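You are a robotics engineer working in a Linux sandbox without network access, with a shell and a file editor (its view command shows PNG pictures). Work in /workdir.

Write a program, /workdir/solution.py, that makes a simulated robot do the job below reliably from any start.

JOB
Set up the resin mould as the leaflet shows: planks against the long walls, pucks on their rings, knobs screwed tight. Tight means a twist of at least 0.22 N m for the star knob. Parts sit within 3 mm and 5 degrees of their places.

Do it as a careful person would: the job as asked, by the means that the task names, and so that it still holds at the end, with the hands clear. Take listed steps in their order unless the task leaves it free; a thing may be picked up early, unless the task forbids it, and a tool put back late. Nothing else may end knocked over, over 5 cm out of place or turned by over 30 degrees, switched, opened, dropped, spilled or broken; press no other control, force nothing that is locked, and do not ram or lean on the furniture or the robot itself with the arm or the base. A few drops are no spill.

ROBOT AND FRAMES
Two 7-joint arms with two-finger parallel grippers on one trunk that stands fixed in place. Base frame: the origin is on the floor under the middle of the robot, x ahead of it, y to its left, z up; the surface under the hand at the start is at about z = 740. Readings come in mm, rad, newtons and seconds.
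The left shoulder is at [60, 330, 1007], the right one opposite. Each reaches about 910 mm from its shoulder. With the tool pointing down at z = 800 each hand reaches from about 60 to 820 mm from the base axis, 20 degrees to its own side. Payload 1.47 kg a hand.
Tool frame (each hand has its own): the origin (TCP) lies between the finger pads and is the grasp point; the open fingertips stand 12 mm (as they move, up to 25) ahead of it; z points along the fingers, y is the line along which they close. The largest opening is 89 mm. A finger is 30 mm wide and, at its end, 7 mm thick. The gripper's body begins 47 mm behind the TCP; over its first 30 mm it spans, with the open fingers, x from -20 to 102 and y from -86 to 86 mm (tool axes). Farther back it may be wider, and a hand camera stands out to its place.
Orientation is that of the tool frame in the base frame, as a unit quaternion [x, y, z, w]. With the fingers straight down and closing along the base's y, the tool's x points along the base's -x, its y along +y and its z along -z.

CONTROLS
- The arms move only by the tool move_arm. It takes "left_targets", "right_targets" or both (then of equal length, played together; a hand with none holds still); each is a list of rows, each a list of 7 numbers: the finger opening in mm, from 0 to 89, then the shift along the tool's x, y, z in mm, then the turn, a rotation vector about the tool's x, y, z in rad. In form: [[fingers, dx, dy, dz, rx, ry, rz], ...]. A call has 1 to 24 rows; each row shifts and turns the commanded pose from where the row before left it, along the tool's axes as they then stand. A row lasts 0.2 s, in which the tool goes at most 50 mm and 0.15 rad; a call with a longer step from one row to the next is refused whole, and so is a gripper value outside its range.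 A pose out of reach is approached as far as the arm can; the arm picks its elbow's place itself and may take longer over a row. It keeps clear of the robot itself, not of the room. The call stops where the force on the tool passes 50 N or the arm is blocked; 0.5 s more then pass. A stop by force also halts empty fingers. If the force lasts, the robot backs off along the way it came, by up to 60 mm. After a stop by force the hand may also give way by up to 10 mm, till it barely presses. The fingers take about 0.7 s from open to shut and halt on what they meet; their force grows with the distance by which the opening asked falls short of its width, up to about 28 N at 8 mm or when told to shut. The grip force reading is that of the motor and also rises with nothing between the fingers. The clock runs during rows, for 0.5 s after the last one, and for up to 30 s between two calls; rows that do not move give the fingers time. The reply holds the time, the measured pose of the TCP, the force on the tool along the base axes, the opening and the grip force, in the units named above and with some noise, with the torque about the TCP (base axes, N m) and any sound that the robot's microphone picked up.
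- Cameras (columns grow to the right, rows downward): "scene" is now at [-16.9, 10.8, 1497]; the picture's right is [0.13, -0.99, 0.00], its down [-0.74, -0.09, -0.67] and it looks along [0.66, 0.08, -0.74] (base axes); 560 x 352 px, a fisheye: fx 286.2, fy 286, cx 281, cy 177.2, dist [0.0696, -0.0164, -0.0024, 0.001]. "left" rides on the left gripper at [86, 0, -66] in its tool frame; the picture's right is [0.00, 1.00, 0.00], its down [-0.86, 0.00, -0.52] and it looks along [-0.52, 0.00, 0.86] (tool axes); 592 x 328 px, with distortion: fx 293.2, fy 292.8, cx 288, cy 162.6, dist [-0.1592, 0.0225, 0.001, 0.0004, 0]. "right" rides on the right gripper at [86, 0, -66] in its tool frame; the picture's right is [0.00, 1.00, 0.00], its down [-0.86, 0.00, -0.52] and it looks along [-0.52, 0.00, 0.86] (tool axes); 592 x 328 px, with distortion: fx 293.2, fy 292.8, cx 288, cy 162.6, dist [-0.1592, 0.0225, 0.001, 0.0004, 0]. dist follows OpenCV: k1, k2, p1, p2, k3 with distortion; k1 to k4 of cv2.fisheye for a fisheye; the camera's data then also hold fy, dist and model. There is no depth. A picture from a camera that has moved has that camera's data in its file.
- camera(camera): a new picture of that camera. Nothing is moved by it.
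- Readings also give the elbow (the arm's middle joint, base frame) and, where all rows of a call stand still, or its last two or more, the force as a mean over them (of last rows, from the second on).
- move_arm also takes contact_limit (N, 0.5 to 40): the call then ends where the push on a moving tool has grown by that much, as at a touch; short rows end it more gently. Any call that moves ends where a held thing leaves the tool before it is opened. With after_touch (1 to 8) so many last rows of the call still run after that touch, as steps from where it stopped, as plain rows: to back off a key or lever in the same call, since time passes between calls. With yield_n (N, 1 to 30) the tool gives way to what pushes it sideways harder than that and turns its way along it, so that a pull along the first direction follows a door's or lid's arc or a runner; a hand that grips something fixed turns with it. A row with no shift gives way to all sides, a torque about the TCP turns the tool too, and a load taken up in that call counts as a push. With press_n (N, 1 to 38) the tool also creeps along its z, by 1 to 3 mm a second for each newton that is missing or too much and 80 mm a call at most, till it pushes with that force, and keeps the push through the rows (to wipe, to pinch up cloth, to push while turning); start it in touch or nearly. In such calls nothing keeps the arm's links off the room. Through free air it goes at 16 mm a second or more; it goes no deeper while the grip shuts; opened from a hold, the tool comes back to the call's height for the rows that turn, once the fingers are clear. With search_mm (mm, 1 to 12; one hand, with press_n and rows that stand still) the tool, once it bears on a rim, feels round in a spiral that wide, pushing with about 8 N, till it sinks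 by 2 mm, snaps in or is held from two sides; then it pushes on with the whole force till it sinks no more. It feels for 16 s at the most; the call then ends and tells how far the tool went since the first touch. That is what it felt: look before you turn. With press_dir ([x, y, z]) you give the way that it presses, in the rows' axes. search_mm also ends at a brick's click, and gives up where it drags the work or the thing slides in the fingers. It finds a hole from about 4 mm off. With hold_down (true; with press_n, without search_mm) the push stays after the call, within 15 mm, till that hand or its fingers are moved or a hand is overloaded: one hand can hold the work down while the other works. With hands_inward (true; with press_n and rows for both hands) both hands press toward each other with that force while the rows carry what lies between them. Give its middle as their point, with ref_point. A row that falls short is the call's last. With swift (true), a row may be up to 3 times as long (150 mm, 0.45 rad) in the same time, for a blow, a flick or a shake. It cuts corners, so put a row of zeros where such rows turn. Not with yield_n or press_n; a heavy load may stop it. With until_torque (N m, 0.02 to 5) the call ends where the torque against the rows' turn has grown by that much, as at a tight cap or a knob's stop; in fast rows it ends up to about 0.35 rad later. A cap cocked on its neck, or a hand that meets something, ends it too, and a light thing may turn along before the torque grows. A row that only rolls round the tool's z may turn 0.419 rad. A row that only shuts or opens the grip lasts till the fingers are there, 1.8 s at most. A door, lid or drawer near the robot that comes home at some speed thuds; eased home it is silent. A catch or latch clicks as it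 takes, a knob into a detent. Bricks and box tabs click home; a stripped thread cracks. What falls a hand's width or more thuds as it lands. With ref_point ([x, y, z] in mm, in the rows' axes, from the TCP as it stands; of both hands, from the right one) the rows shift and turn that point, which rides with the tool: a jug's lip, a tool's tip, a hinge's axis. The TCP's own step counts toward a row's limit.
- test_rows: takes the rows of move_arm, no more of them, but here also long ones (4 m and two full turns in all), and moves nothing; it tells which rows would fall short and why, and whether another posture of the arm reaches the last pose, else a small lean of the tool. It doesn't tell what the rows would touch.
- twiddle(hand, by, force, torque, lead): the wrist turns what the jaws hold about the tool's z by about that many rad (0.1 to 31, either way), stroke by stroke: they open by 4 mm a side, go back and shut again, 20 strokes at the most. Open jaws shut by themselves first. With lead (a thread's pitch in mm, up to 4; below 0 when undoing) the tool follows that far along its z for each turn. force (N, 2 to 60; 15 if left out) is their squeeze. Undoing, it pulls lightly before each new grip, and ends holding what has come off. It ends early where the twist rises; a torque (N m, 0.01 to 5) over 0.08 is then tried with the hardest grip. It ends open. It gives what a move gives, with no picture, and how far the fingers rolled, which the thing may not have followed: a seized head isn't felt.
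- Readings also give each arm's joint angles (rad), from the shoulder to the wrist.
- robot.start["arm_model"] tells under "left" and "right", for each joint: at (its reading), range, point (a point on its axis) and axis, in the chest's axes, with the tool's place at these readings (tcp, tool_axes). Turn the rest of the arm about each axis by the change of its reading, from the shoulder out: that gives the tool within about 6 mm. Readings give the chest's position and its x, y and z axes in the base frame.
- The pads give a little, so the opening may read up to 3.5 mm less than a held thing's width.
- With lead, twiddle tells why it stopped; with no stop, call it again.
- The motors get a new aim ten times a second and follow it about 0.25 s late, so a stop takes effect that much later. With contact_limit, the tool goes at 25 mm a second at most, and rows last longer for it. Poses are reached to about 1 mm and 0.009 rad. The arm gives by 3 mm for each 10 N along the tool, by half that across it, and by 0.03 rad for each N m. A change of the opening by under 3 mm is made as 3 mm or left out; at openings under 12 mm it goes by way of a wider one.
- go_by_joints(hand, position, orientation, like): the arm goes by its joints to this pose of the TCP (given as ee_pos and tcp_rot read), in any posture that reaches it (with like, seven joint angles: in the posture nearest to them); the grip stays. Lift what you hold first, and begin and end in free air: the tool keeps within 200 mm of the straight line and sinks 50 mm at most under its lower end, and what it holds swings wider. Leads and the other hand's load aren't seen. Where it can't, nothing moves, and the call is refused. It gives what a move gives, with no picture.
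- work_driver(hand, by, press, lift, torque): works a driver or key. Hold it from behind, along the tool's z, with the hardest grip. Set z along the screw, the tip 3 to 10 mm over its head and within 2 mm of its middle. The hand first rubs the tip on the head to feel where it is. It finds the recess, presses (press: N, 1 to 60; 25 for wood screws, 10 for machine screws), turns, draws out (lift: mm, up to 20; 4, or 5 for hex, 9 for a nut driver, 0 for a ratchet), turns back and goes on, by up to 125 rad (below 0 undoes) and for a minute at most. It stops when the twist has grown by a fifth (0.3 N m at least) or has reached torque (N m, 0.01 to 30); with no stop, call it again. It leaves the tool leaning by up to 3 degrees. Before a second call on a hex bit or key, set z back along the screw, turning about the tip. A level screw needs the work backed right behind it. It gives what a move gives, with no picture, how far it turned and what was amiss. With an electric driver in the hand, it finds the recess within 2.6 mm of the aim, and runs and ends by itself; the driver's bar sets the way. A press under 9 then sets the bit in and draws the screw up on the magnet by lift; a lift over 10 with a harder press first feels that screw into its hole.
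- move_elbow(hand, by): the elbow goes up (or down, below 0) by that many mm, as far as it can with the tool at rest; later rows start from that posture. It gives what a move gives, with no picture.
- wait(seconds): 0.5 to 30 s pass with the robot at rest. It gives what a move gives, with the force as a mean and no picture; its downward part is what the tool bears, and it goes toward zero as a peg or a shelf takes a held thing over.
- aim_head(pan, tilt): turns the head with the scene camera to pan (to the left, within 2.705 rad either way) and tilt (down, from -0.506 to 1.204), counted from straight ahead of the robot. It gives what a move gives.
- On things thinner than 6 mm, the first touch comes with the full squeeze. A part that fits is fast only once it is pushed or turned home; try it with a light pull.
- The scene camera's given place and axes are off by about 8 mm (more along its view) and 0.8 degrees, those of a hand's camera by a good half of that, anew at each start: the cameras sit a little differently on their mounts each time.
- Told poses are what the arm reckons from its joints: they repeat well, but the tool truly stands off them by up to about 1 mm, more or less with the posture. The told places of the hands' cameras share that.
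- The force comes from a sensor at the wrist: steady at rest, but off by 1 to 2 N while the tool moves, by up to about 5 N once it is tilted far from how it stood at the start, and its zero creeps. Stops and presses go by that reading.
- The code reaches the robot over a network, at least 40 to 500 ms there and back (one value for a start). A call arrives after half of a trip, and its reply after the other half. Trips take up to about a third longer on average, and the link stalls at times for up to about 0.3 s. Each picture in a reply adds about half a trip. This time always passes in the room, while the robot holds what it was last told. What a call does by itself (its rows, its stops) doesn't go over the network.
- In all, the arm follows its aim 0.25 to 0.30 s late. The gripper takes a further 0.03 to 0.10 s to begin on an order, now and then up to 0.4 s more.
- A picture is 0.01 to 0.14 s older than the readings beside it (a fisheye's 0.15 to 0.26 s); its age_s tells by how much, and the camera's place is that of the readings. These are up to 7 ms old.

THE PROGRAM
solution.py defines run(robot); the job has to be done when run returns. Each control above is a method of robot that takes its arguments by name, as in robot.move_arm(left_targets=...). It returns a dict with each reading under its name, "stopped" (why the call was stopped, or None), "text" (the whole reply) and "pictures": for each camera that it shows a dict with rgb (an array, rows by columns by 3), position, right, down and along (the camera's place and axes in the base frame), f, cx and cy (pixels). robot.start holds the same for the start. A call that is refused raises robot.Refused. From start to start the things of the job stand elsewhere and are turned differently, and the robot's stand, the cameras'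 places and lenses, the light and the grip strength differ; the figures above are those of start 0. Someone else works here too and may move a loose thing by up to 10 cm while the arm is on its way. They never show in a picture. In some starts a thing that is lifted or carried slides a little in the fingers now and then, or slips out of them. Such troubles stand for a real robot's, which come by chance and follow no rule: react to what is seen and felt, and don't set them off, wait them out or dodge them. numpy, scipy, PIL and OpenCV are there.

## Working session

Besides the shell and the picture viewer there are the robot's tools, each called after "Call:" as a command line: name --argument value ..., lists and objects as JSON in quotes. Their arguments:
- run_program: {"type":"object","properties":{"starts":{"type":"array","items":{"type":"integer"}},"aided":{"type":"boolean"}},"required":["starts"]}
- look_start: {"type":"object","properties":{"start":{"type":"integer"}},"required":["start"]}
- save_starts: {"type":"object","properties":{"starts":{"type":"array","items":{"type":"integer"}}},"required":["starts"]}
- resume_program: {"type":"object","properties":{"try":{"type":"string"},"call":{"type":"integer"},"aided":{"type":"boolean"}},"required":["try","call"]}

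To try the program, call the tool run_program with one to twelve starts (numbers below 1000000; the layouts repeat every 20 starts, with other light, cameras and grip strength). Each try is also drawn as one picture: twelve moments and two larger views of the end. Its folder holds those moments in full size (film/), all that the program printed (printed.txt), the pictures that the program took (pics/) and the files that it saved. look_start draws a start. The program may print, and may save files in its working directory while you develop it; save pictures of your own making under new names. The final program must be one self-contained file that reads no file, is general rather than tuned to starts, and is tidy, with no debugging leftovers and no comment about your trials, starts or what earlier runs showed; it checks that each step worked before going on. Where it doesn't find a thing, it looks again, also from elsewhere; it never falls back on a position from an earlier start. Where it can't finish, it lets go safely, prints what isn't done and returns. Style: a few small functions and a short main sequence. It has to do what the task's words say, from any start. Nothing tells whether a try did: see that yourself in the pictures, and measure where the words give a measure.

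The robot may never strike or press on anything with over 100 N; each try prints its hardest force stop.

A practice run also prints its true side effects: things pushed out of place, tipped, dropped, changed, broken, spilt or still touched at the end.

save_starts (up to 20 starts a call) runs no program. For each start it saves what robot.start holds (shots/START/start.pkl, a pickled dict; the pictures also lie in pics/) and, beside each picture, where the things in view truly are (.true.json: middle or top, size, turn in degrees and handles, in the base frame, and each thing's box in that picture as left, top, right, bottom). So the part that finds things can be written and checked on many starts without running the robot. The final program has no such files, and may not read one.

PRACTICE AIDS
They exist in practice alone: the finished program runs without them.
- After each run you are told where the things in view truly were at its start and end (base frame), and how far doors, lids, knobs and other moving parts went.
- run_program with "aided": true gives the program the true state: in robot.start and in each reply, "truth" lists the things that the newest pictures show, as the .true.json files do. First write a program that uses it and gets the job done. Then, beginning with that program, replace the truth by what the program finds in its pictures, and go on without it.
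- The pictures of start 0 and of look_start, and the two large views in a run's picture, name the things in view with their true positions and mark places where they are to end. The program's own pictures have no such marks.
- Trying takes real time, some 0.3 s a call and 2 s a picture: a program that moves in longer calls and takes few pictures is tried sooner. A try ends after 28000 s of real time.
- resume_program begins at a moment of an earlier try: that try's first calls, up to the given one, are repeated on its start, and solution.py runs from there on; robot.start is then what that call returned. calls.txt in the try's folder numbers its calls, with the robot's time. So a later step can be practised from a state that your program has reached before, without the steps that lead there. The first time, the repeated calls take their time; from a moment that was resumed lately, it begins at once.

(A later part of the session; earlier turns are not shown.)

View /workdir/tmp/a.png

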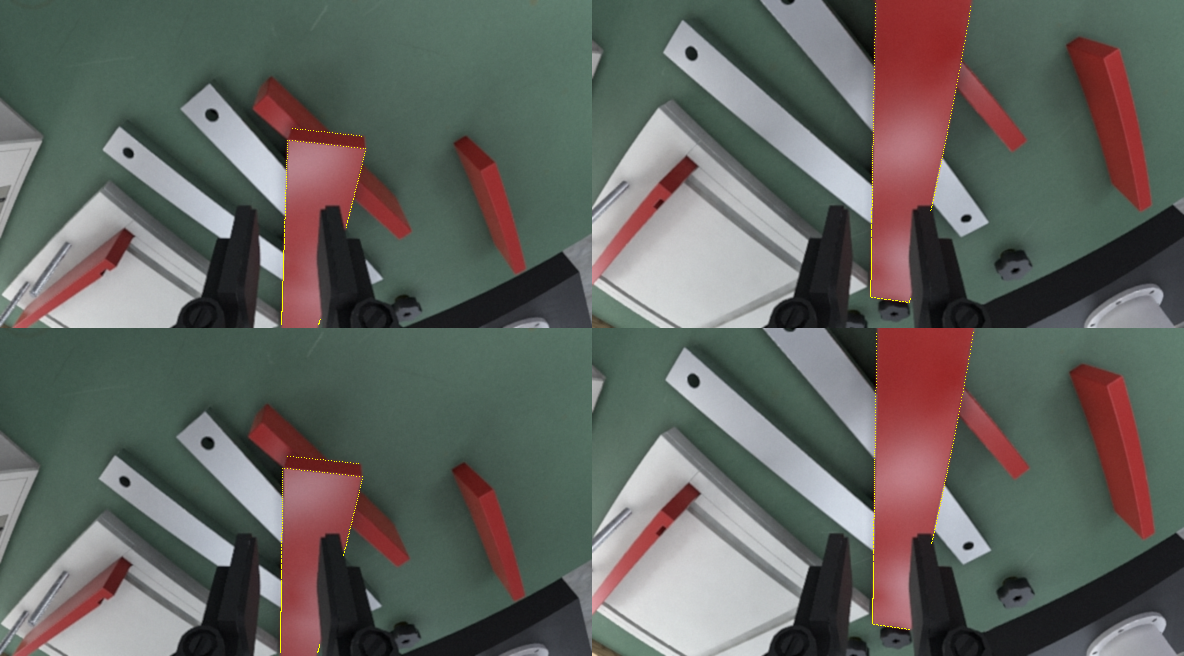

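```bash
cd /workdir/dev; wc -l p*.py; cat p1_geometry.py p2_vision.py
```

```text
  198 p1_geometry.py
  264 p2_vision.py
   98 p3_hand.py
  131 p4_plan.py
  164 p5_bench.py
  175 p6_steps.py
  114 p7_fit.py
   95 p8_knobs.py
  126 p9_job.py
 1365 total
"""Sets up the resin mould: walls, planks, bow tie, pucks, clamp bars and star knobs, in the leaflet's order.

Lengths are in mm and angles in degrees. A pose is a 4x4 matrix. A part's frame lies in the middle of its
underside, x along its length. The hand's frame is the tool's, turned so that z points up to the wrist.
"""
from contextlib import suppress
from dataclasses import dataclass, field, replace
from functools import cached_property
from itertools import islice, product

import cv2
import numpy as np
from numpy.linalg import inv, norm
from scipy import ndimage
from scipy.spatial.transform import Rotation

TABLE = 740.0


class Trouble(Exception):
    """An attempt at a step failed."""


# ---------------------------------------------------------------- poses and boxes

def frame(x=0.0, y=0.0, z=0.0, yaw=0.0, pitch=0.0, roll=0.0):
    pose = np.eye(4)
    pose[:3, :3] = Rotation.from_euler("ZYX", [yaw, pitch, roll], degrees=True).as_matrix()
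    pose[:3, 3] = x, y, z
    return pose


def numbers(pose):
    """The arguments of frame() that give this pose."""
    return np.r_[pose[:3, 3], Rotation.from_matrix(pose[:3, :3]).as_euler("ZYX", degrees=True)]


def apply(pose, points):
    return np.asarray(points, float) @ pose[:3, :3].T + pose[:3, 3]


def wrap(angle):
    return (angle + 180.0) % 360.0 - 180.0


def unit(vectors):
    return vectors / (norm(vectors, axis=-1, keepdims=True) + 1e-12)


def box(x0, x1, y0, y1, z0, z1):
    """A box, as the matrix that maps the cube from -1 to 1 onto it."""
    middle = frame((x0 + x1) / 2, (y0 + y1) / 2, (z0 + z1) / 2)
    return middle @ np.diag([abs(x1 - x0) / 2, abs(y1 - y0) / 2, abs(z1 - z0) / 2, 1])


def gap(some, others):
    """The least distance between two sets of boxes, below 0 where they overlap."""
    a, b = np.broadcast_arrays(np.array(some)[:, None], np.array(others)[None])
    sides = np.concatenate([a[..., :3, :3], b[..., :3, :3]], -1).swapaxes(-1, -2)
    crossed = np.cross(sides[..., :3, None, :], sides[..., None, 3:, :]).reshape(*a.shape[:2], 9, 3)
    axes = unit(np.concatenate([sides, crossed + 1e-6], -2))
    apart = np.abs(axes @ (a - b)[..., :3, 3:]).sum(-1) - np.abs(axes @ sides.swapaxes(-1, -2)).sum(-1)
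    return apart.max(-1).min()


def hidden(points, eye, boxes):
    """Which of the points a box hides from the eye."""
    result = np.zeros(len(points), bool)
    for to_cube in map(inv, boxes):
        start = apply(to_cube, eye)
        step = apply(to_cube, points) - start + 1e-9
        low, high = (-1 - start) / step, (1 - start) / step
        enter, leave = np.minimum(low, high).max(1), np.maximum(low, high).min(1)
        result |= (enter < leave) & (enter < 0.995) & (leave > 0)
    return result


def tip_reach(opening):
    """How far the fingertips stand ahead of the grasp point."""
    return np.sqrt(55.0 ** 2 - (opening / 2 - 9) ** 2) - 30


def hand_boxes(opening):
    """Pads, finger backs, knuckles and links, then the gripper's body and its camera."""
    pad, tip = opening / 2, -tip_reach(opening)
    finger = [(15, 0, 7, 0, 38), (12, 7, 13.5, 10, 38), (15, 0, 18, 38, 55), (9, 18, 52, 54, 95)]
    boxes = [box(-x, x, side * (pad + y0), side * (pad + y1), tip + z0, tip + z1)
             for x, y0, y1, z0, z1 in finger for side in (1, -1)]
    return np.array(boxes + [box(-22, 32, -56, 56, 47, 80), box(-56, 40, -56, 56, 78, 250),
                             box(70, 104, -18, 18, 58, 110)])


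# ---------------------------------------------------------------- the parts

def rectangle(length, width):
    return np.array([(1, -1), (1, 1), (-1, 1), (-1, -1)]) * (length / 2, width / 2)


def circle(radius, x=0.0, y=0.0, lobes=0.0):
    angle = np.linspace(0, 2 * np.pi, 48, endpoint=False)
    return (radius + lobes * np.cos(6 * angle))[:, None] * np.c_[np.cos(angle), np.sin(angle)] + (x, y)


def plank_outline(right, left):
    """The straight edge, and the live edge with its widths at even steps to the right and left of the pocket."""
    stations = np.linspace(119.3, 10.5, len(right))
    return np.vstack([[(119.3, -26)], np.c_[stations, right], [(14.7, 7.3), (-14.7, 7.3)],
                      np.c_[-stations[::-1], left], [(-119.3, -26)]])


@dataclass(eq=False)
class Kind:
    name: str
    outline: np.ndarray         # of the top face, anticlockwise
    height: float
    colour: tuple               # ranges of purple, blue and brightness against the table's green
    turn: int = 180             # the least turn that leaves it unchanged
    foot: float = 0.0           # the height at which its sides end
    plain: bool = True          # whether its sides have the colour of its top
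    holes: list = field(default_factory=list)
    lie: np.ndarray = field(default_factory=frame)      # its pose in the part's frame

    @property
    def half(self):
        return self.outline.max(0)


RED = (0.58, 9), (-9, -0.15), (-9, 9)
WHITE = (0.15, 0.65), (-0.33, 0.15), (0.2, 9)
SLOT = np.array([(132.5, 6), (132.5, 2), (119.5, 2), (119.5, 6)])
GROOVE = np.array([(82.5, 144.5), (69.5, 144.5), (69.5, 132.5)])
GROOVES = np.vstack([GROOVE, GROOVE[::-1] * (-1, 1), -GROOVE, GROOVE[::-1] * (1, -1)])
RINGS = [circle(14.5, x, -6) for x in (68, -68)]
BASE = Kind("base", rectangle(240, 320), 18, WHITE, plain=False, holes=[GROOVES, rectangle(139, 239)])
LEAFLET = Kind("leaflet", rectangle(420, 30), 0, WHITE)
LONG_WALL = Kind("long wall", np.vstack([[(144, -6), (144, 6)], SLOT, SLOT[::-1] * (-1, 1), [(-144, 6), (-144, -6)]]),
                 41.3, RED, turn=360)
SHORT_WALL = Kind("short wall", rectangle(147, 12), 41.3, RED)
PALE_PLANK = Kind("pale plank", plank_outline([15, 14.3, 13.6, 15.6, 18.6, 21, 25.8, 26.2, 25.6, 26],
                                              [25.4, 24.6, 20.7, 19.2, 19.1, 18.3, 18.5, 19.3, 18.7, 19]),
                  20, ((0.1, 0.55), (-0.9, -0.22), (0.33, 9)), turn=360, plain=False, holes=RINGS)
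DARK_PLANK = Kind("dark plank", plank_outline([18.6, 19.8, 19.1, 19, 19.1, 18.6, 19.8, 21.7, 24.1, 26],
                                              [25.5, 26.4, 26, 24.5, 21.5, 17.2, 15, 13.7, 13.3, 15]),
                  20, ((0.25, 0.9), (-1.0, -0.18), (-9, 0.4)), turn=360, plain=False, holes=RINGS)
BOW_TIE = Kind("bow tie", np.array([(36, -14), (36, 14), (0, 6), (-36, 14), (-36, -14), (0, -6)]), 16,
               ((0.45, 9), (-9, -0.3), (-9, 0.5)))
PUCK = Kind("puck", circle(13.3), 17, ((-9, 9), (0.35, 9), (-9, 9)), turn=15, foot=0.8)
BAR = Kind("clamp bar", rectangle(244, 28), 14, ((0.22, 0.65), (-0.2, 0.2), (0.05, 9)), plain=False,
           holes=[circle(4.8, x) for x in (105, -105)])
KNOB = Kind("star knob", circle(15.9, lobes=-1.7), 21, ((0.15, 0.75), (-0.3, 0.3), (-9, -0.1)),
            turn=60, foot=8.0, holes=[circle(5.15)[4::8]])
WALLS, PLANKS = (LONG_WALL, SHORT_WALL), (PALE_PLANK, DARK_PLANK)
FALLEN = {wall: Kind("lying " + wall.name, rectangle(2 * wall.half[0], 41.5), 11.5, RED) for wall in WALLS}
FALLEN[KNOB] = replace(KNOB, name="tipped star knob", turn=360, lie=frame(-11, 0, 6.8, pitch=49) @ frame(yaw=30))
STUDS = [(x, y) for x in (105, -105) for y in (68, -68)]
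STUD_TOP = 81.0


@dataclass(eq=False)
class Part:
    kind: Kind
    pose: np.ndarray
    score: float = 1.0                              # how well the pictures showed it
    fitted: list = field(default_factory=list)      # parts that sit in it, with poses in its frame

    def is_a(self, kind):
        return self.kind in (kind, FALLEN.get(kind))

    def is_raised(self):
        return self.pose[2, 3] > TABLE + 5

    def members(self):
        return [self] + [Part(part.kind, self.pose @ part.pose) for part in self.fitted]

    def area(self, margin=0.0):
        """The corners of its place on the table."""
        return apply(self.pose, np.c_[rectangle(*2 * (self.kind.half + margin)), np.zeros(4)])[:, :2]

    def covers(self, point):
        return cv2.pointPolygonTest(self.area().astype(np.float32), tuple(point), False) > 0

    def lies_within(self, outline):
        """How far its corners lie inside an outline."""
        return min(cv2.pointPolygonTest(outline.astype(np.float32), tuple(corner), True) for corner in self.area())

    def boxes(self):
        x, y = self.kind.half
        if self.kind is LEAFLET:
            facing = frame(yaw=0 if self.pose[:2, 1] @ self.pose[:2, 3] > 0 else 180)
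            return [self.pose @ facing @ frame(0, -y, 0, roll=-22) @ box(-x, x, 0, 6, 0, 300)]
        boxes = [self.kind.lie @ box(-x, x, -y, y, 0, self.kind.height)]
        if self.kind is BASE:
            boxes += [box(x - 4, x + 4, y - 4, y + 4, 0, STUD_TOP) for x, y in STUDS]
        return list(self.pose @ np.array(boxes + boxes_of(self.fitted)))


def boxes_of(parts):
    return [b for part in parts for b in part.boxes()]


# ---------------------------------------------------------------- seeing

ON_TABLE = np.array([4, 4, 0, 2.5, 0, 0])       # how far a first guess at a pose may be off, in frame()'s terms
MOUNT = np.array([4, 4, 4, 0.6, 0.6, 0.6])
MOUNT_GUESSES = [frame()] + [frame(*guess) for guess in np.random.default_rng(0).normal(size=(11, 6)) * MOUNT]


def camera_pose(data):
    pose = frame(*data["position"])
    pose[:3, :3] = Rotation.from_matrix(np.c_[data["right"], data["down"], data["along"]]).as_matrix()
    return pose


def sample(image, pixels):
    pixels = pixels.astype(np.float32)
    return cv2.remap(image, pixels[..., 0], pixels[..., 1], cv2.INTER_CUBIC, borderMode=cv2.BORDER_REPLICATE)


class Picture:
    def __init__(self, data, pose, hand=None, opening=0.0):
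        self.data, self.pose, self.hand = data, pose, hand
        self.rgb = data["rgb"].astype(np.float32)
        self.light = 330 * (self.rgb / 255) ** 1.5
        self.fingers = [] if hand is None else list(hand @ hand_boxes(opening)[:8])

    def project(self, points, shift=np.eye(4)):
        """The pixels of points, with the camera shifted on its mount."""
        local, k = apply(inv(self.pose @ shift), points), self.data["dist"]
        flat = local[..., :2] / np.maximum(local[..., 2:], 1e-3)
        r2 = np.clip((flat ** 2).sum(-1, keepdims=True), 1e-12, 100)
        if self.data["model"] == "fisheye":
            angle = np.arctan(np.sqrt(r2))
            flat = flat * angle * np.polyval([*k[::-1], 1], angle ** 2) / np.sqrt(r2)
        else:
            skew = np.array([k[3], k[2]])
            flat = flat * (np.polyval([k[4], k[1], k[0], 1], r2) + 2 * (flat @ skew)[..., None]) + r2 * skew
        return flat * (self.data["f"], self.data["fy"]) + (self.data["cx"], self.data["cy"])

    def sees(self, points, boxes=()):
        pixels = self.project(points)
        seen = ((pixels > 3) & (pixels < np.array(self.rgb.shape[1::-1]) - 4)).all(1)
        seen[seen] = ~hidden(points[seen], self.pose[:3, 3], self.fingers + list(boxes))
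        return seen

    def tones(self, blur):
        """How purple, blue and bright each pixel is."""
        logs = np.log(cv2.GaussianBlur(self.rgb, (0, 0), blur) + 2)
        return logs @ np.array([(1, -2, 1), (-1, 0, 1), (1 / 3, 1 / 3, 1 / 3)]).T

    @cached_property
    def green(self):
        """Where the table shows: it is the least purple thing in sight, whatever the camera's colour cast."""
        purple, blue, bright = self.tones(2.0).transpose(2, 0, 1)
        lit = bright > np.log(35)
        table = lit & (purple < np.percentile(purple[lit], 2) + 0.1)
        usual = np.median(purple[table]), np.median(blue[table])
        purple, blue, _ = self.tones(0.9).transpose(2, 0, 1)
        return lit & (purple < usual[0] + 0.2) & (np.abs(blue - usual[1]) < 0.25)

    @cached_property
    def colours(self):
        """The tones of each pixel against those of the table around it."""
        tones = self.tones(0.6)
        sums = np.dstack([tones, np.ones(tones.shape[:2])]) * self.green[..., None]
        sums = cv2.GaussianBlur(sums, (0, 0), 40) + 0.02 * sums.mean((0, 1)) + 1e-9
        return tones - sums[..., :3] / sums[..., 3:]

    def shows(self, kind, points):
        """How well the picture has the kind's colour at these points, from 0 to 1."""
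        low, high = np.array(kind.colour).T
        match = np.clip(0.5 + np.minimum(self.colours - low, high - self.colours).min(2) / 0.1, 0, 1)
        return ndimage.map_coordinates(match, self.project(points).T[::-1], order=1)

    def edge_profiles(self, pixels, normals, reach):
        """The strength of edges across each pixel, at half-pixel steps up to reach on either side."""
        across = np.arange(-reach - 0.5, reach + 0.6, 0.5)[:, None] * normals[:, None]
        along = normals[:, None, ::-1] * (1, -1)
        strip = sum(sample(self.light, pixels[:, None] + across + step * along) for step in (-1.2, 0, 1.2)) / 3
        return norm(strip[:, 2:] - strip[:, :-2], axis=2)


def rim(outline, spacing):
    """Evenly spread points on an outline and its directions there."""
    corners = np.vstack([outline, outline[:1]])
    lengths = np.r_[0, np.cumsum(norm(np.diff(corners, axis=0), axis=1))]
    count = round(lengths[-1] / spacing)
    stations = (np.arange(count) + 0.5) * lengths[-1] / count
    side = np.searchsorted(lengths, stations) - 1
    directions = unit(corners[side + 1] - corners[side])
    return corners[side] + (stations - lengths[side])[:, None] * directions, directions


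def visible_edges(picture, part, boxes):
    """Points on the part's edges that the picture should show and their directions, in the part's frame."""
    points, directions, spacing = [], [], 3.0 if part.kind.half[1] > 100 else 1.5
    for kind, pose in [(part.kind, part.kind.lie)] + [(other.kind, other.pose) for other in part.fitted]:
        eye = apply(inv(part.pose @ pose), picture.pose[:3, 3])
        for outline, z in [(kind.outline, kind.foot)] + [(o, kind.height) for o in [kind.outline] + kind.holes]:
            at, along = rim(outline, spacing)
            shown = (((eye[:2] - at) * along[:, ::-1] * (1, -1)).sum(1) > 0.15 * eye[2]) | (z == kind.height)
            points.append(apply(pose, np.c_[at, np.full(len(at), z)])[shown])
            directions.append(along[shown] @ pose[:3, :2].T)
    points, directions = np.vstack(points), np.vstack(directions)
    seen = picture.sees(apply(part.pose, points), boxes)
    return points[seen], directions[seen]


def edge_evidence(picture, part, state, boxes, reach):
    """For points on a part's edges: the edge profile across each, by how many pixels each entry of the state
    shifts it, and whether it runs along the part."""
    def pixels(state, points):
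        return picture.project(apply(part.pose @ frame(*state[:6]), points), frame(*state[6:]))

    points, directions = visible_edges(picture, replace(part, pose=part.pose @ frame(*state[:6])), boxes)
    at = pixels(state, points)
    normals = unit(pixels(state, points + 0.1 * directions) - at)[:, ::-1] * (1, -1)
    slopes = [((pixels(state + 0.01 * step, points) - at) * normals).sum(1) / 0.01 for step in np.eye(12)]
    profiles = picture.edge_profiles(at, normals, reach) if len(at) else np.zeros((0, 4 * reach + 1))
    return profiles, np.array(slopes).T, np.abs(directions[:, 0]) > 0.7


def best_guess(profiles, slopes, weights, spread):
    """The state that lays most model edges on edges of the picture, by a narrowing random search."""
    random, best = np.random.default_rng(0), np.zeros(12)
    rows, middle = random.choice(len(profiles), 300, p=weights), profiles.shape[1] // 2
    for scale in (1.3, 0.7, 0.35, 0.18, 0.08):
        smooth = ndimage.gaussian_filter1d(profiles / (profiles + 20), 0.5 + 3 * scale, axis=1)
        smooth[:, [0, -1]] = 0
        guesses = best + random.normal(size=(2500, 12)) * spread * scale
        columns = np.clip(np.rint(2 * guesses @ slopes[rows].T).astype(int) + middle, 0, 2 * middle)
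        best = guesses[(smooth[rows, columns].mean(1) - 0.002 * ((guesses / spread) ** 2).sum(1)).argmax()]
    return best


def align(pictures, part, spread, boxes=(), mount=np.zeros(6)):
    """Fits a part's edges to pictures. Gives its pose, the share of its edges found and the camera's shift."""
    state, spread, share = np.zeros(12), np.r_[spread, mount] + 1e-4, 0.0
    for reach in (40, 3, 2, 2, 2):
        evidence = [edge_evidence(picture, part, state, boxes, reach) for picture in pictures]
        profiles, slopes, lengthwise = map(np.concatenate, zip(*evidence))
        if len(profiles) < 15:
            return part.pose, 0.0, np.eye(4)
        votes = 1 / (np.where(lengthwise, lengthwise.sum(), (~lengthwise).sum()) + 20)
        if reach == 40:
            state = best_guess(profiles, slopes, votes / votes.sum(), spread)
            continue
        peak = profiles[:, 1:-1].argmax(1) + 1
        before, top, after = (profiles[np.arange(len(peak)), peak + i] for i in (-1, 0, 1))
        offset = (peak + 0.5 * (before - after) / np.minimum(before - 2 * top + after, -1e-6)) / 2 - reach
        sharp = (top >= np.maximum(before, after)) & (top > 5)
        offset, change = np.where(sharp, offset, 0), np.zeros(12)
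        trust = 60 * len(pictures) * votes * sharp * top / (top + 20)
        for _ in range(5):
            weight = trust / (1 + ((offset - slopes @ change) / (0.2 * reach)) ** 2)
            change = np.linalg.solve(slopes.T * weight @ slopes + np.diag(spread ** -2),
                                     slopes.T * weight @ offset - state / spread ** 2)
        state = state + change
        share = np.average(sharp & (np.abs(offset - slopes @ change) < 1.0), weights=votes)
    return part.pose @ frame(*state[:6]), share, frame(*state[6:])


def colour_fit(pictures, part, boxes):
    """How much better the pictures show a part's colour on its top than around it, 1 at best."""
    on, around = [], []
    for picture, member in product(pictures, part.members()):
        points, directions = rim(member.kind.outline, 4.0)
        for shown, offset, z in (on, -3, member.kind.height + 0.5), (around, 5, 1):
            probes = np.c_[points + offset * directions[:, ::-1] * (1, -1), np.full(len(points), z)]
            probes = apply(member.pose @ member.kind.lie, probes)
            shown.extend(picture.shows(member.kind, probes[picture.sees(probes, boxes + part.boxes())]))
    return sum(on) / (len(on) + 1) - sum(around) / (len(around) + 1)


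def refine(pictures, part, boxes):
    """Fits a resting part to pictures, whichever way it is turned. Gives it anew, with a score for the fit."""
    spread = ON_TABLE * (1.3, 1.3, 0, max(1, 150 / part.kind.half[0]), 0, 0)
    fits = [align(pictures, Part(part.kind, part.pose @ frame(yaw=turn)), spread, boxes)
            for turn in range(0, part.kind.turn, 30 if part.kind.half[0] < 20 else 180)]
    pose, share, _ = max(fits, key=lambda fit: fit[1])
    return Part(part.kind, pose, score=(share + colour_fit(pictures, Part(part.kind, pose), boxes)) / 2)


def table_outline(picture):
    """The corners of the green table top."""
    green = ndimage.binary_opening(picture.green, iterations=2)
    _, labels, stats, _ = cv2.connectedComponentsWithStats(green.astype(np.uint8))
    green &= stats[labels, cv2.CC_STAT_AREA] > 500
    cells = np.mgrid[0:1400:5, -1200:1200:5, TABLE:TABLE + 1].reshape(3, -1).T
    cells = cells[picture.sees(cells)]
    column, row = np.rint(picture.project(cells)).astype(int).T
    if green[row, column].sum() < 1000:
        raise Trouble("the table is not in sight")
    return cv2.convexHull(cells[green[row, column], :2].astype(np.float32))[:, 0]


class Finder:
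    """Lays pictures onto a grid on the table and finds parts there by their colour and outline."""

    def __init__(self, pictures, area, known=(), boxes=(), level=TABLE):
        self.pictures, self.step = pictures, 3.0 if pictures[0].hand is None else 2.0
        corner = area.min(0) - 240
        grid = np.zeros(((area.max(0) + 240 - corner) / self.step).astype(int), np.uint8)
        cv2.fillConvexPoly(grid, ((area - corner) / self.step)[:, ::-1].astype(np.int32), 1)
        self.shape, self.index = grid.shape, np.flatnonzero(grid)
        self.cells = np.c_[np.argwhere(grid) * self.step + corner, np.full(len(self.index), level)]
        self.free = np.ones(len(self.cells), bool)
        self.seen = [picture.sees(self.cells + (0, 0, 15), boxes) for picture in pictures]
        for part in known:
            self.strike_out(part)

    def strike_out(self, part):
        self.free &= (np.abs(apply(inv(part.pose), self.cells)[:, :2]) > part.kind.half + 3).any(1)
        if part.kind in (BASE, LEAFLET) and self.pictures[0].hand is None:
            self.free &= ~hidden(self.cells, self.pictures[0].pose[:3, 3], part.boxes())

    def template(self, kind, yaws):
        """The grid steps to probes inside and outside the outline at each turn, and the probes' weights."""
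        points, directions = rim(kind.outline, max(4.0, kind.half[0] / 20))
        outward = directions[:, ::-1] * (1, -1)
        weights = 1 + np.abs(outward[:, 0]) * (kind.half[0] / kind.half[1] - 1) / 4
        depth = np.resize([4, max(4, kind.half.min() / 8)], len(points))[:, None] * outward
        probes = np.vstack([points - depth, points + 1.5 * depth]) / self.step
        steps = [np.rint(probes @ frame(yaw=yaw)[:2, :2].T).astype(int) @ (self.shape[1], 1) for yaw in yaws]
        return steps, np.r_[weights, -0.6 * weights] / weights.sum()

    def find(self, kind, count, yaws=()):
        levels, match = np.linspace(kind.foot, kind.height, 3) if kind.plain else [kind.height], 0.0045
        for picture, seen in zip(self.pictures, self.seen):
            match += seen * np.min([picture.shows(kind, self.cells + (0, 0, z)) for z in levels], axis=0)
        match /= sum(self.seen) + 0.01
        grid, found = np.full(np.prod(self.shape), 0.3, np.float32), []
        yaws = yaws or np.arange(0, kind.turn, min(260 / kind.half[0], 15))
        steps, weights = self.template(kind, yaws)
        while len(found) < count and (match * self.free > 0.5).any():
            grid[self.index] = np.where(self.free, match, 0.3)
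            starts = np.flatnonzero(match * self.free > 0.5)
            starts = np.random.default_rng(0).permutation(starts)[:2500]
            scores = np.array([grid[self.index[starts, None] + step] @ weights for step in steps])
            if scores.max() < 0.45:
                break
            yaw, start = np.unravel_index(scores.argmax(), scores.shape)
            found.append(Part(kind, frame(*self.cells[starts[start]], yaws[yaw]), score=scores.max()))
            self.strike_out(found[-1])
        for picture, seen in zip(self.pictures, self.seen):
            seen &= ~hidden(self.cells + (0, 0, 15), picture.pose[:3, 3], boxes_of(found))
        return found


def fit_mount(pictures, base, mount):
    """Fits the base and a hand camera's mount to its pictures. Gives the share of edges found and both poses."""
    def remount(mount):
        for picture in pictures:
            picture.pose = picture.hand @ mount
        return mount

    remount(mount)
    found = Finder(pictures, base.area(55)).find(BASE, 1, [numbers(base.pose)[3]])
    pose, outline = (found + [base])[0].pose, replace(BASE, holes=[])
    for kind, spread in (outline, 1), (outline, 0.6), (BASE, 0.4), (BASE, 0.4):
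        pose, share, shift = align(pictures, Part(kind, pose), ON_TABLE * (spread, spread, 0, 0.4, 0, 0), mount=MOUNT)
        mount = remount(mount @ shift)
    return share, pose, mount
```

```bash
cd /workdir/dev; cat p3_hand.py p4_plan.py
```

```text
# ---------------------------------------------------------------- the arms

FLIP = np.diag([1.0, -1.0, -1.0, 1.0])
ELBOW_UP = [-0.6, -0.5, 0.0, 2.4, 0.0, 1.25, 0.0]       # the joints of either arm at rest


class Hand:
    """One arm with its gripper and camera."""

    def __init__(self, robot, side):
        self.robot, self.side, self.sign = robot, side, 1 if side == "left" else -1
        self.shoulder = np.add(robot.start["chest position"], robot.start["arm_model"][side]["point"][0])
        self.read(robot.start)
        self.grip, self.way = 89.0, None        # the opening asked for, and the plan for the part that it holds
        self.given_mount = inv(self.pose) @ camera_pose(robot.start["pictures"][side])
        self.mount = self.given_mount

    def read(self, reply):
        tool = frame(*reply[self.side + "_ee_pos"])
        tool[:3, :3] = Rotation.from_quat(reply[self.side + "_tcp_rot"]).as_matrix()
        self.pose = tool @ FLIP
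        self.joints = np.array(reply[self.side + "_joint angles"])
        self.opening = reply[self.side + "_opening"]
        self.force = np.array(reply[self.side + "_ft_force"])
        self.torque = np.array(reply[self.side + "_torque"])
        return reply["stopped"]

    def bearing(self, pose):
        x, y = pose[:2, 3] - self.shoulder[:2]
        return np.degrees(np.arctan2(y, x))

    def twist(self, pose):
        """The turn of the last joint: 0 with the camera pointing away from the shoulder."""
        return wrap(np.degrees(np.arctan2(pose[1, 0], pose[0, 0])) - self.bearing(pose))

    def slack(self, pose):
        """How far a pose lies within the arm's stretch and the wrist's ranges, below 0 if it is out of reach."""
        up = pose[:3, 2]
        wrist = pose[:3, 3] + 247 * up - self.shoulder
        wrist -= 76 * unit(wrist - up * (wrist @ up))
        span, out = norm(wrist), unit(wrist * (1, 1, 0))
        spread = np.arccos(np.clip((351 ** 2 + span ** 2 - 298 ** 2) / (2 * 351 * span), -1, 1))
        bend = np.degrees(np.arctan2(up[2], -up @ out) + np.arcsin(wrist[2] / span) - spread) - 12.7
        return min(643 - span, span - 200, 2 * (bend - 12), 2 * (162 - abs(self.twist(pose))))

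    def follow(self, poses, **options):
        """Passes through the poses, one a row, and tells why it stopped early."""
        rows = []
        for before, after in zip([self.pose] + poses, poses):
            step = FLIP @ inv(before) @ after @ FLIP
            rows.append(np.r_[self.grip, step[:3, 3], Rotation.from_matrix(step[:3, :3]).as_rotvec()].tolist())
        for first in range(0, len(rows), 24):
            stopped = self.read(self.robot.move_arm(**{self.side + "_targets": rows[first:first + 24]}, **options))
            if stopped:
                return stopped
        return None

    def path(self, start, end, step=40.0, turn=7.5):
        """Poses on the straight way between two, turning the way round that the last joint allows."""
        twist = self.twist(start)
        if start is self.pose:
            last = np.degrees(self.joints[6]) * self.sign
            twist = last + wrap(twist - last)
        change = numbers(end) - numbers(start)
        change[3] = self.twist(end) + self.bearing(end) - twist - self.bearing(start)
        count = int(max(norm(change[:3]) / step, norm(change[3:]) / turn)) + 1
        return [frame(*numbers(start) + change * (i + 1) / count) for i in range(count)]

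    def move(self, pose, step=40.0, turn=7.5, **options):
        return self.follow(self.path(self.pose, pose, step, turn), **options)

    def press(self, poses):
        """Passes through the poses while it bears down with 5 N."""
        down = FLIP[:3, :3] @ self.pose[:3, :3].T @ (0, 0, -1)
        return self.follow(poses, press_n=5, press_dir=down.tolist())

    def straighten(self, rest):
        """Brings the elbow back over the line from shoulder to hand, where the arm reaches best."""
        if np.abs(self.joints - ELBOW_UP).max() > 0.6:
            turn = Rotation.from_matrix((rest @ FLIP)[:3, :3]).as_quat()
            self.read(self.robot.go_by_joints(hand=self.side, position=rest[:3, 3].tolist(),
                                              orientation=turn.tolist(), like=ELBOW_UP))

    def set_fingers(self, opening):
        self.grip = float(opening)
        self.follow([self.pose])

    def boxes(self):
        return list(self.pose @ hand_boxes(self.opening))

    def look(self):
        self.read(self.robot.wait(seconds=0.5))
        data = self.robot.camera(camera=self.side)["pictures"][self.side]
        pose = self.pose.copy()
        pose[:3, :3] = (camera_pose(data) @ inv(self.given_mount))[:3, :3]
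        return Picture(data, pose @ self.mount, pose, self.opening)


# ---------------------------------------------------------------- choosing a grasp

# For each kind: how high above its underside the fingers may end, and how far from its middle they may hold it.
HOLDS = {LONG_WALL: ((14, 24), (0, 45, 92)), SHORT_WALL: ((12, 22), (8, 25)), PALE_PLANK: ((3,), (0,)),
         DARK_PLANK: ((3,), (0,)), BOW_TIE: ((2.5,), (0,)), PUCK: ((2.5,), (0,)), BAR: ((2,), (32,)),
         KNOB: ((6,), (0,)), FALLEN[LONG_WALL]: ((2,), (-30, -55)), FALLEN[SHORT_WALL]: ((2,), (-45,)),
         FALLEN[KNOB]: ((9,), (0,))}
TILTS = 0, 10, 20, 30, 40
CARRY = 97.0                # the height over the table at which a carried part clears the studs


@dataclass
class Plan:
    cost: float
    hand: Hand
    part: Part
    grasp: np.ndarray       # the hand's pose in the part's frame
    opening: float          # of the fingers before they grasp; 0 if they only drag the part
    start: np.ndarray       # the part's pose before and after, in the turn that suits the grasp
    goal: np.ndarray
    final: bool = True


def width(kind):
    return {BOW_TIE: 19, PUCK: 28, KNOB: 32, FALLEN[KNOB]: 35.5}.get(kind, 2 * kind.half[1])


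def grasps(kind):
    """Poses of the hand on a part, each with a cost; a tilted hand reaches farther."""
    floors, offsets = HOLDS[kind]
    flips = (0, 180) if kind in (LONG_WALL, *PLANKS) else (0,)
    for flip, floor, offset, tilt in product(flips, floors, offsets, TILTS):
        middle, angle = (floor + kind.height) / 2, np.radians(tilt)
        to_tip = (middle - floor - 15 * np.sin(angle)) / np.cos(angle)
        grasp = frame(yaw=flip) @ frame(offset, 0, middle, pitch=-tilt) @ frame(z=tip_reach(width(kind)) - to_tip)
        if to_tip > -3:
            yield tilt / 10 + 0.5 * floors.index(floor) + 2 * offsets.index(offset), grasp


def fingertips(height, heading, tilt):
    """The pose of the hand whose closed fingertips reach down to a height."""
    return frame(z=height + 15 * np.sin(np.radians(tilt)), yaw=heading, pitch=-tilt) @ frame(z=tip_reach(0))


def raised(pose, height):
    return frame(z=height) @ pose


def leaned(pose, angle, pivot):
    """A wall's pose when it leans to one side about a line at this height."""
    return pose @ frame(z=pivot + abs(angle) / 10, roll=angle) @ frame(z=-pivot)


def hover(pose, grasp):
    """The hand's pose when it carries a part over this pose."""
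    return raised(pose, max(TABLE + CARRY - pose[2, 3], 42)) @ grasp


def best_turn(hand, step, pose, grasp, opening, obstacles, sweep=0):
    """Of a pose's turns by a step, the one in which the hand is most at ease, with its cost."""
    options = [(np.inf, pose)]
    for turn in range(0, 360, step):
        turned = pose @ frame(yaw=turn)
        at = turned @ grasp
        swung = [turned @ frame(yaw=yaw) @ grasp for yaw in {-sweep, sweep}]
        slack = min(map(hand.slack, swung + [hover(turned, grasp)]))
        if slack > 4:
            room = gap(at @ hand_boxes(opening), obstacles)
            cost = max(0, 35 - slack) / 4 + max(0, 6 - room) ** 2 / 3 + (abs(hand.twist(at)) / 110) ** 2
            options.append((cost if room > -3 else np.inf, turned))
    return min(options, key=lambda option: option[0])


def cheapest(plans):
    return min((way for way in plans if way.cost < np.inf), key=lambda way: way.cost, default=None)


def plan(hands, part, goals, obstacles):
    """The cheapest way to take a part to one of the goals in one grasp, or None. Each goal comes with a cost."""
    kind, plans = part.kind, []
    takes = [(12, 0, 0), (7, 0, 1.5)] + ([(14, 9, 12), (14, -9, 12)] if kind in WALLS else [])
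    for hand, (cost, grasp), (extra, goal) in product(hands, grasps(kind), goals):
        sweep = 36 if kind is KNOB and goal[2, 3] > TABLE + 65 else 0
        put, end = best_turn(hand, kind.turn, goal, grasp, width(kind) + 7, obstacles, sweep)
        for margin, lean, penalty in takes if put < np.inf else ():
            opening = width(kind) + margin
            take, start = best_turn(hand, kind.turn, leaned(part.pose, lean, 28), grasp, opening, obstacles)
            total = cost + put + take + penalty + extra + norm((hand.pose - part.pose)[:2, 3]) / 300
            plans.append(Plan(total, hand, part, grasp, opening, start, end))
    return cheapest(plans)


def plan_lift(hands, part, obstacles):
    return plan(hands, part, [(0, raised(part.pose, 55))], obstacles)


def plan_with_rest(hands, part, goals, obstacles, places):
    """The first leg of the cheapest way to a goal that sets the part down once and grasps it anew."""
    def legs():
        for place in places[:160]:
            first = plan(hands, part, [(0, place)], obstacles)
            second = first and plan(hands, Part(part.kind, place), goals, obstacles)
            if second:
                yield replace(first, cost=first.cost + second.cost, final=False)

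    return cheapest(islice(legs(), 6))


def plan_drag(hands, part, obstacles, ground):
    """The shortest pull under closed fingertips that leaves room to grasp a part, or None."""
    def room(pose):
        return gap(Part(part.kind, raised(pose, 3)).boxes(), obstacles)

    def pulls(shift):
        for hand, tilt in product(hands, TILTS[:3]):
            tips = fingertips(part.kind.height, 0, tilt)
            cost, start = best_turn(hand, 30, part.pose, tips, 0, obstacles)
            if hand.slack(shift @ start @ tips) > 10 and gap(shift @ start @ tips @ hand_boxes(0), obstacles) > 0:
                yield Plan(cost + tilt, hand, part, tips, 0.0, start, shift @ start)

    for distance, heading in product((15, 30, 55, 90, 130, 180), (0, 180, 90, 270, 45, 135, 225, 315)):
        direction = (part.pose @ frame(yaw=heading))[:3, 0]
        shifts = [frame(*direction * d) for d in np.linspace(0, distance, 10)]
        moved, rooms = Part(part.kind, shifts[-1] @ part.pose), [room(shift @ part.pose) for shift in shifts]
        if moved.lies_within(ground) > 10 and min(rooms) > min(rooms[0], 2) - 1:
            lift, pull = plan_lift(hands, moved, obstacles), cheapest(pulls(shifts[-1]))
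            if lift and lift.cost < 14 and pull:
                return pull
    return None
```

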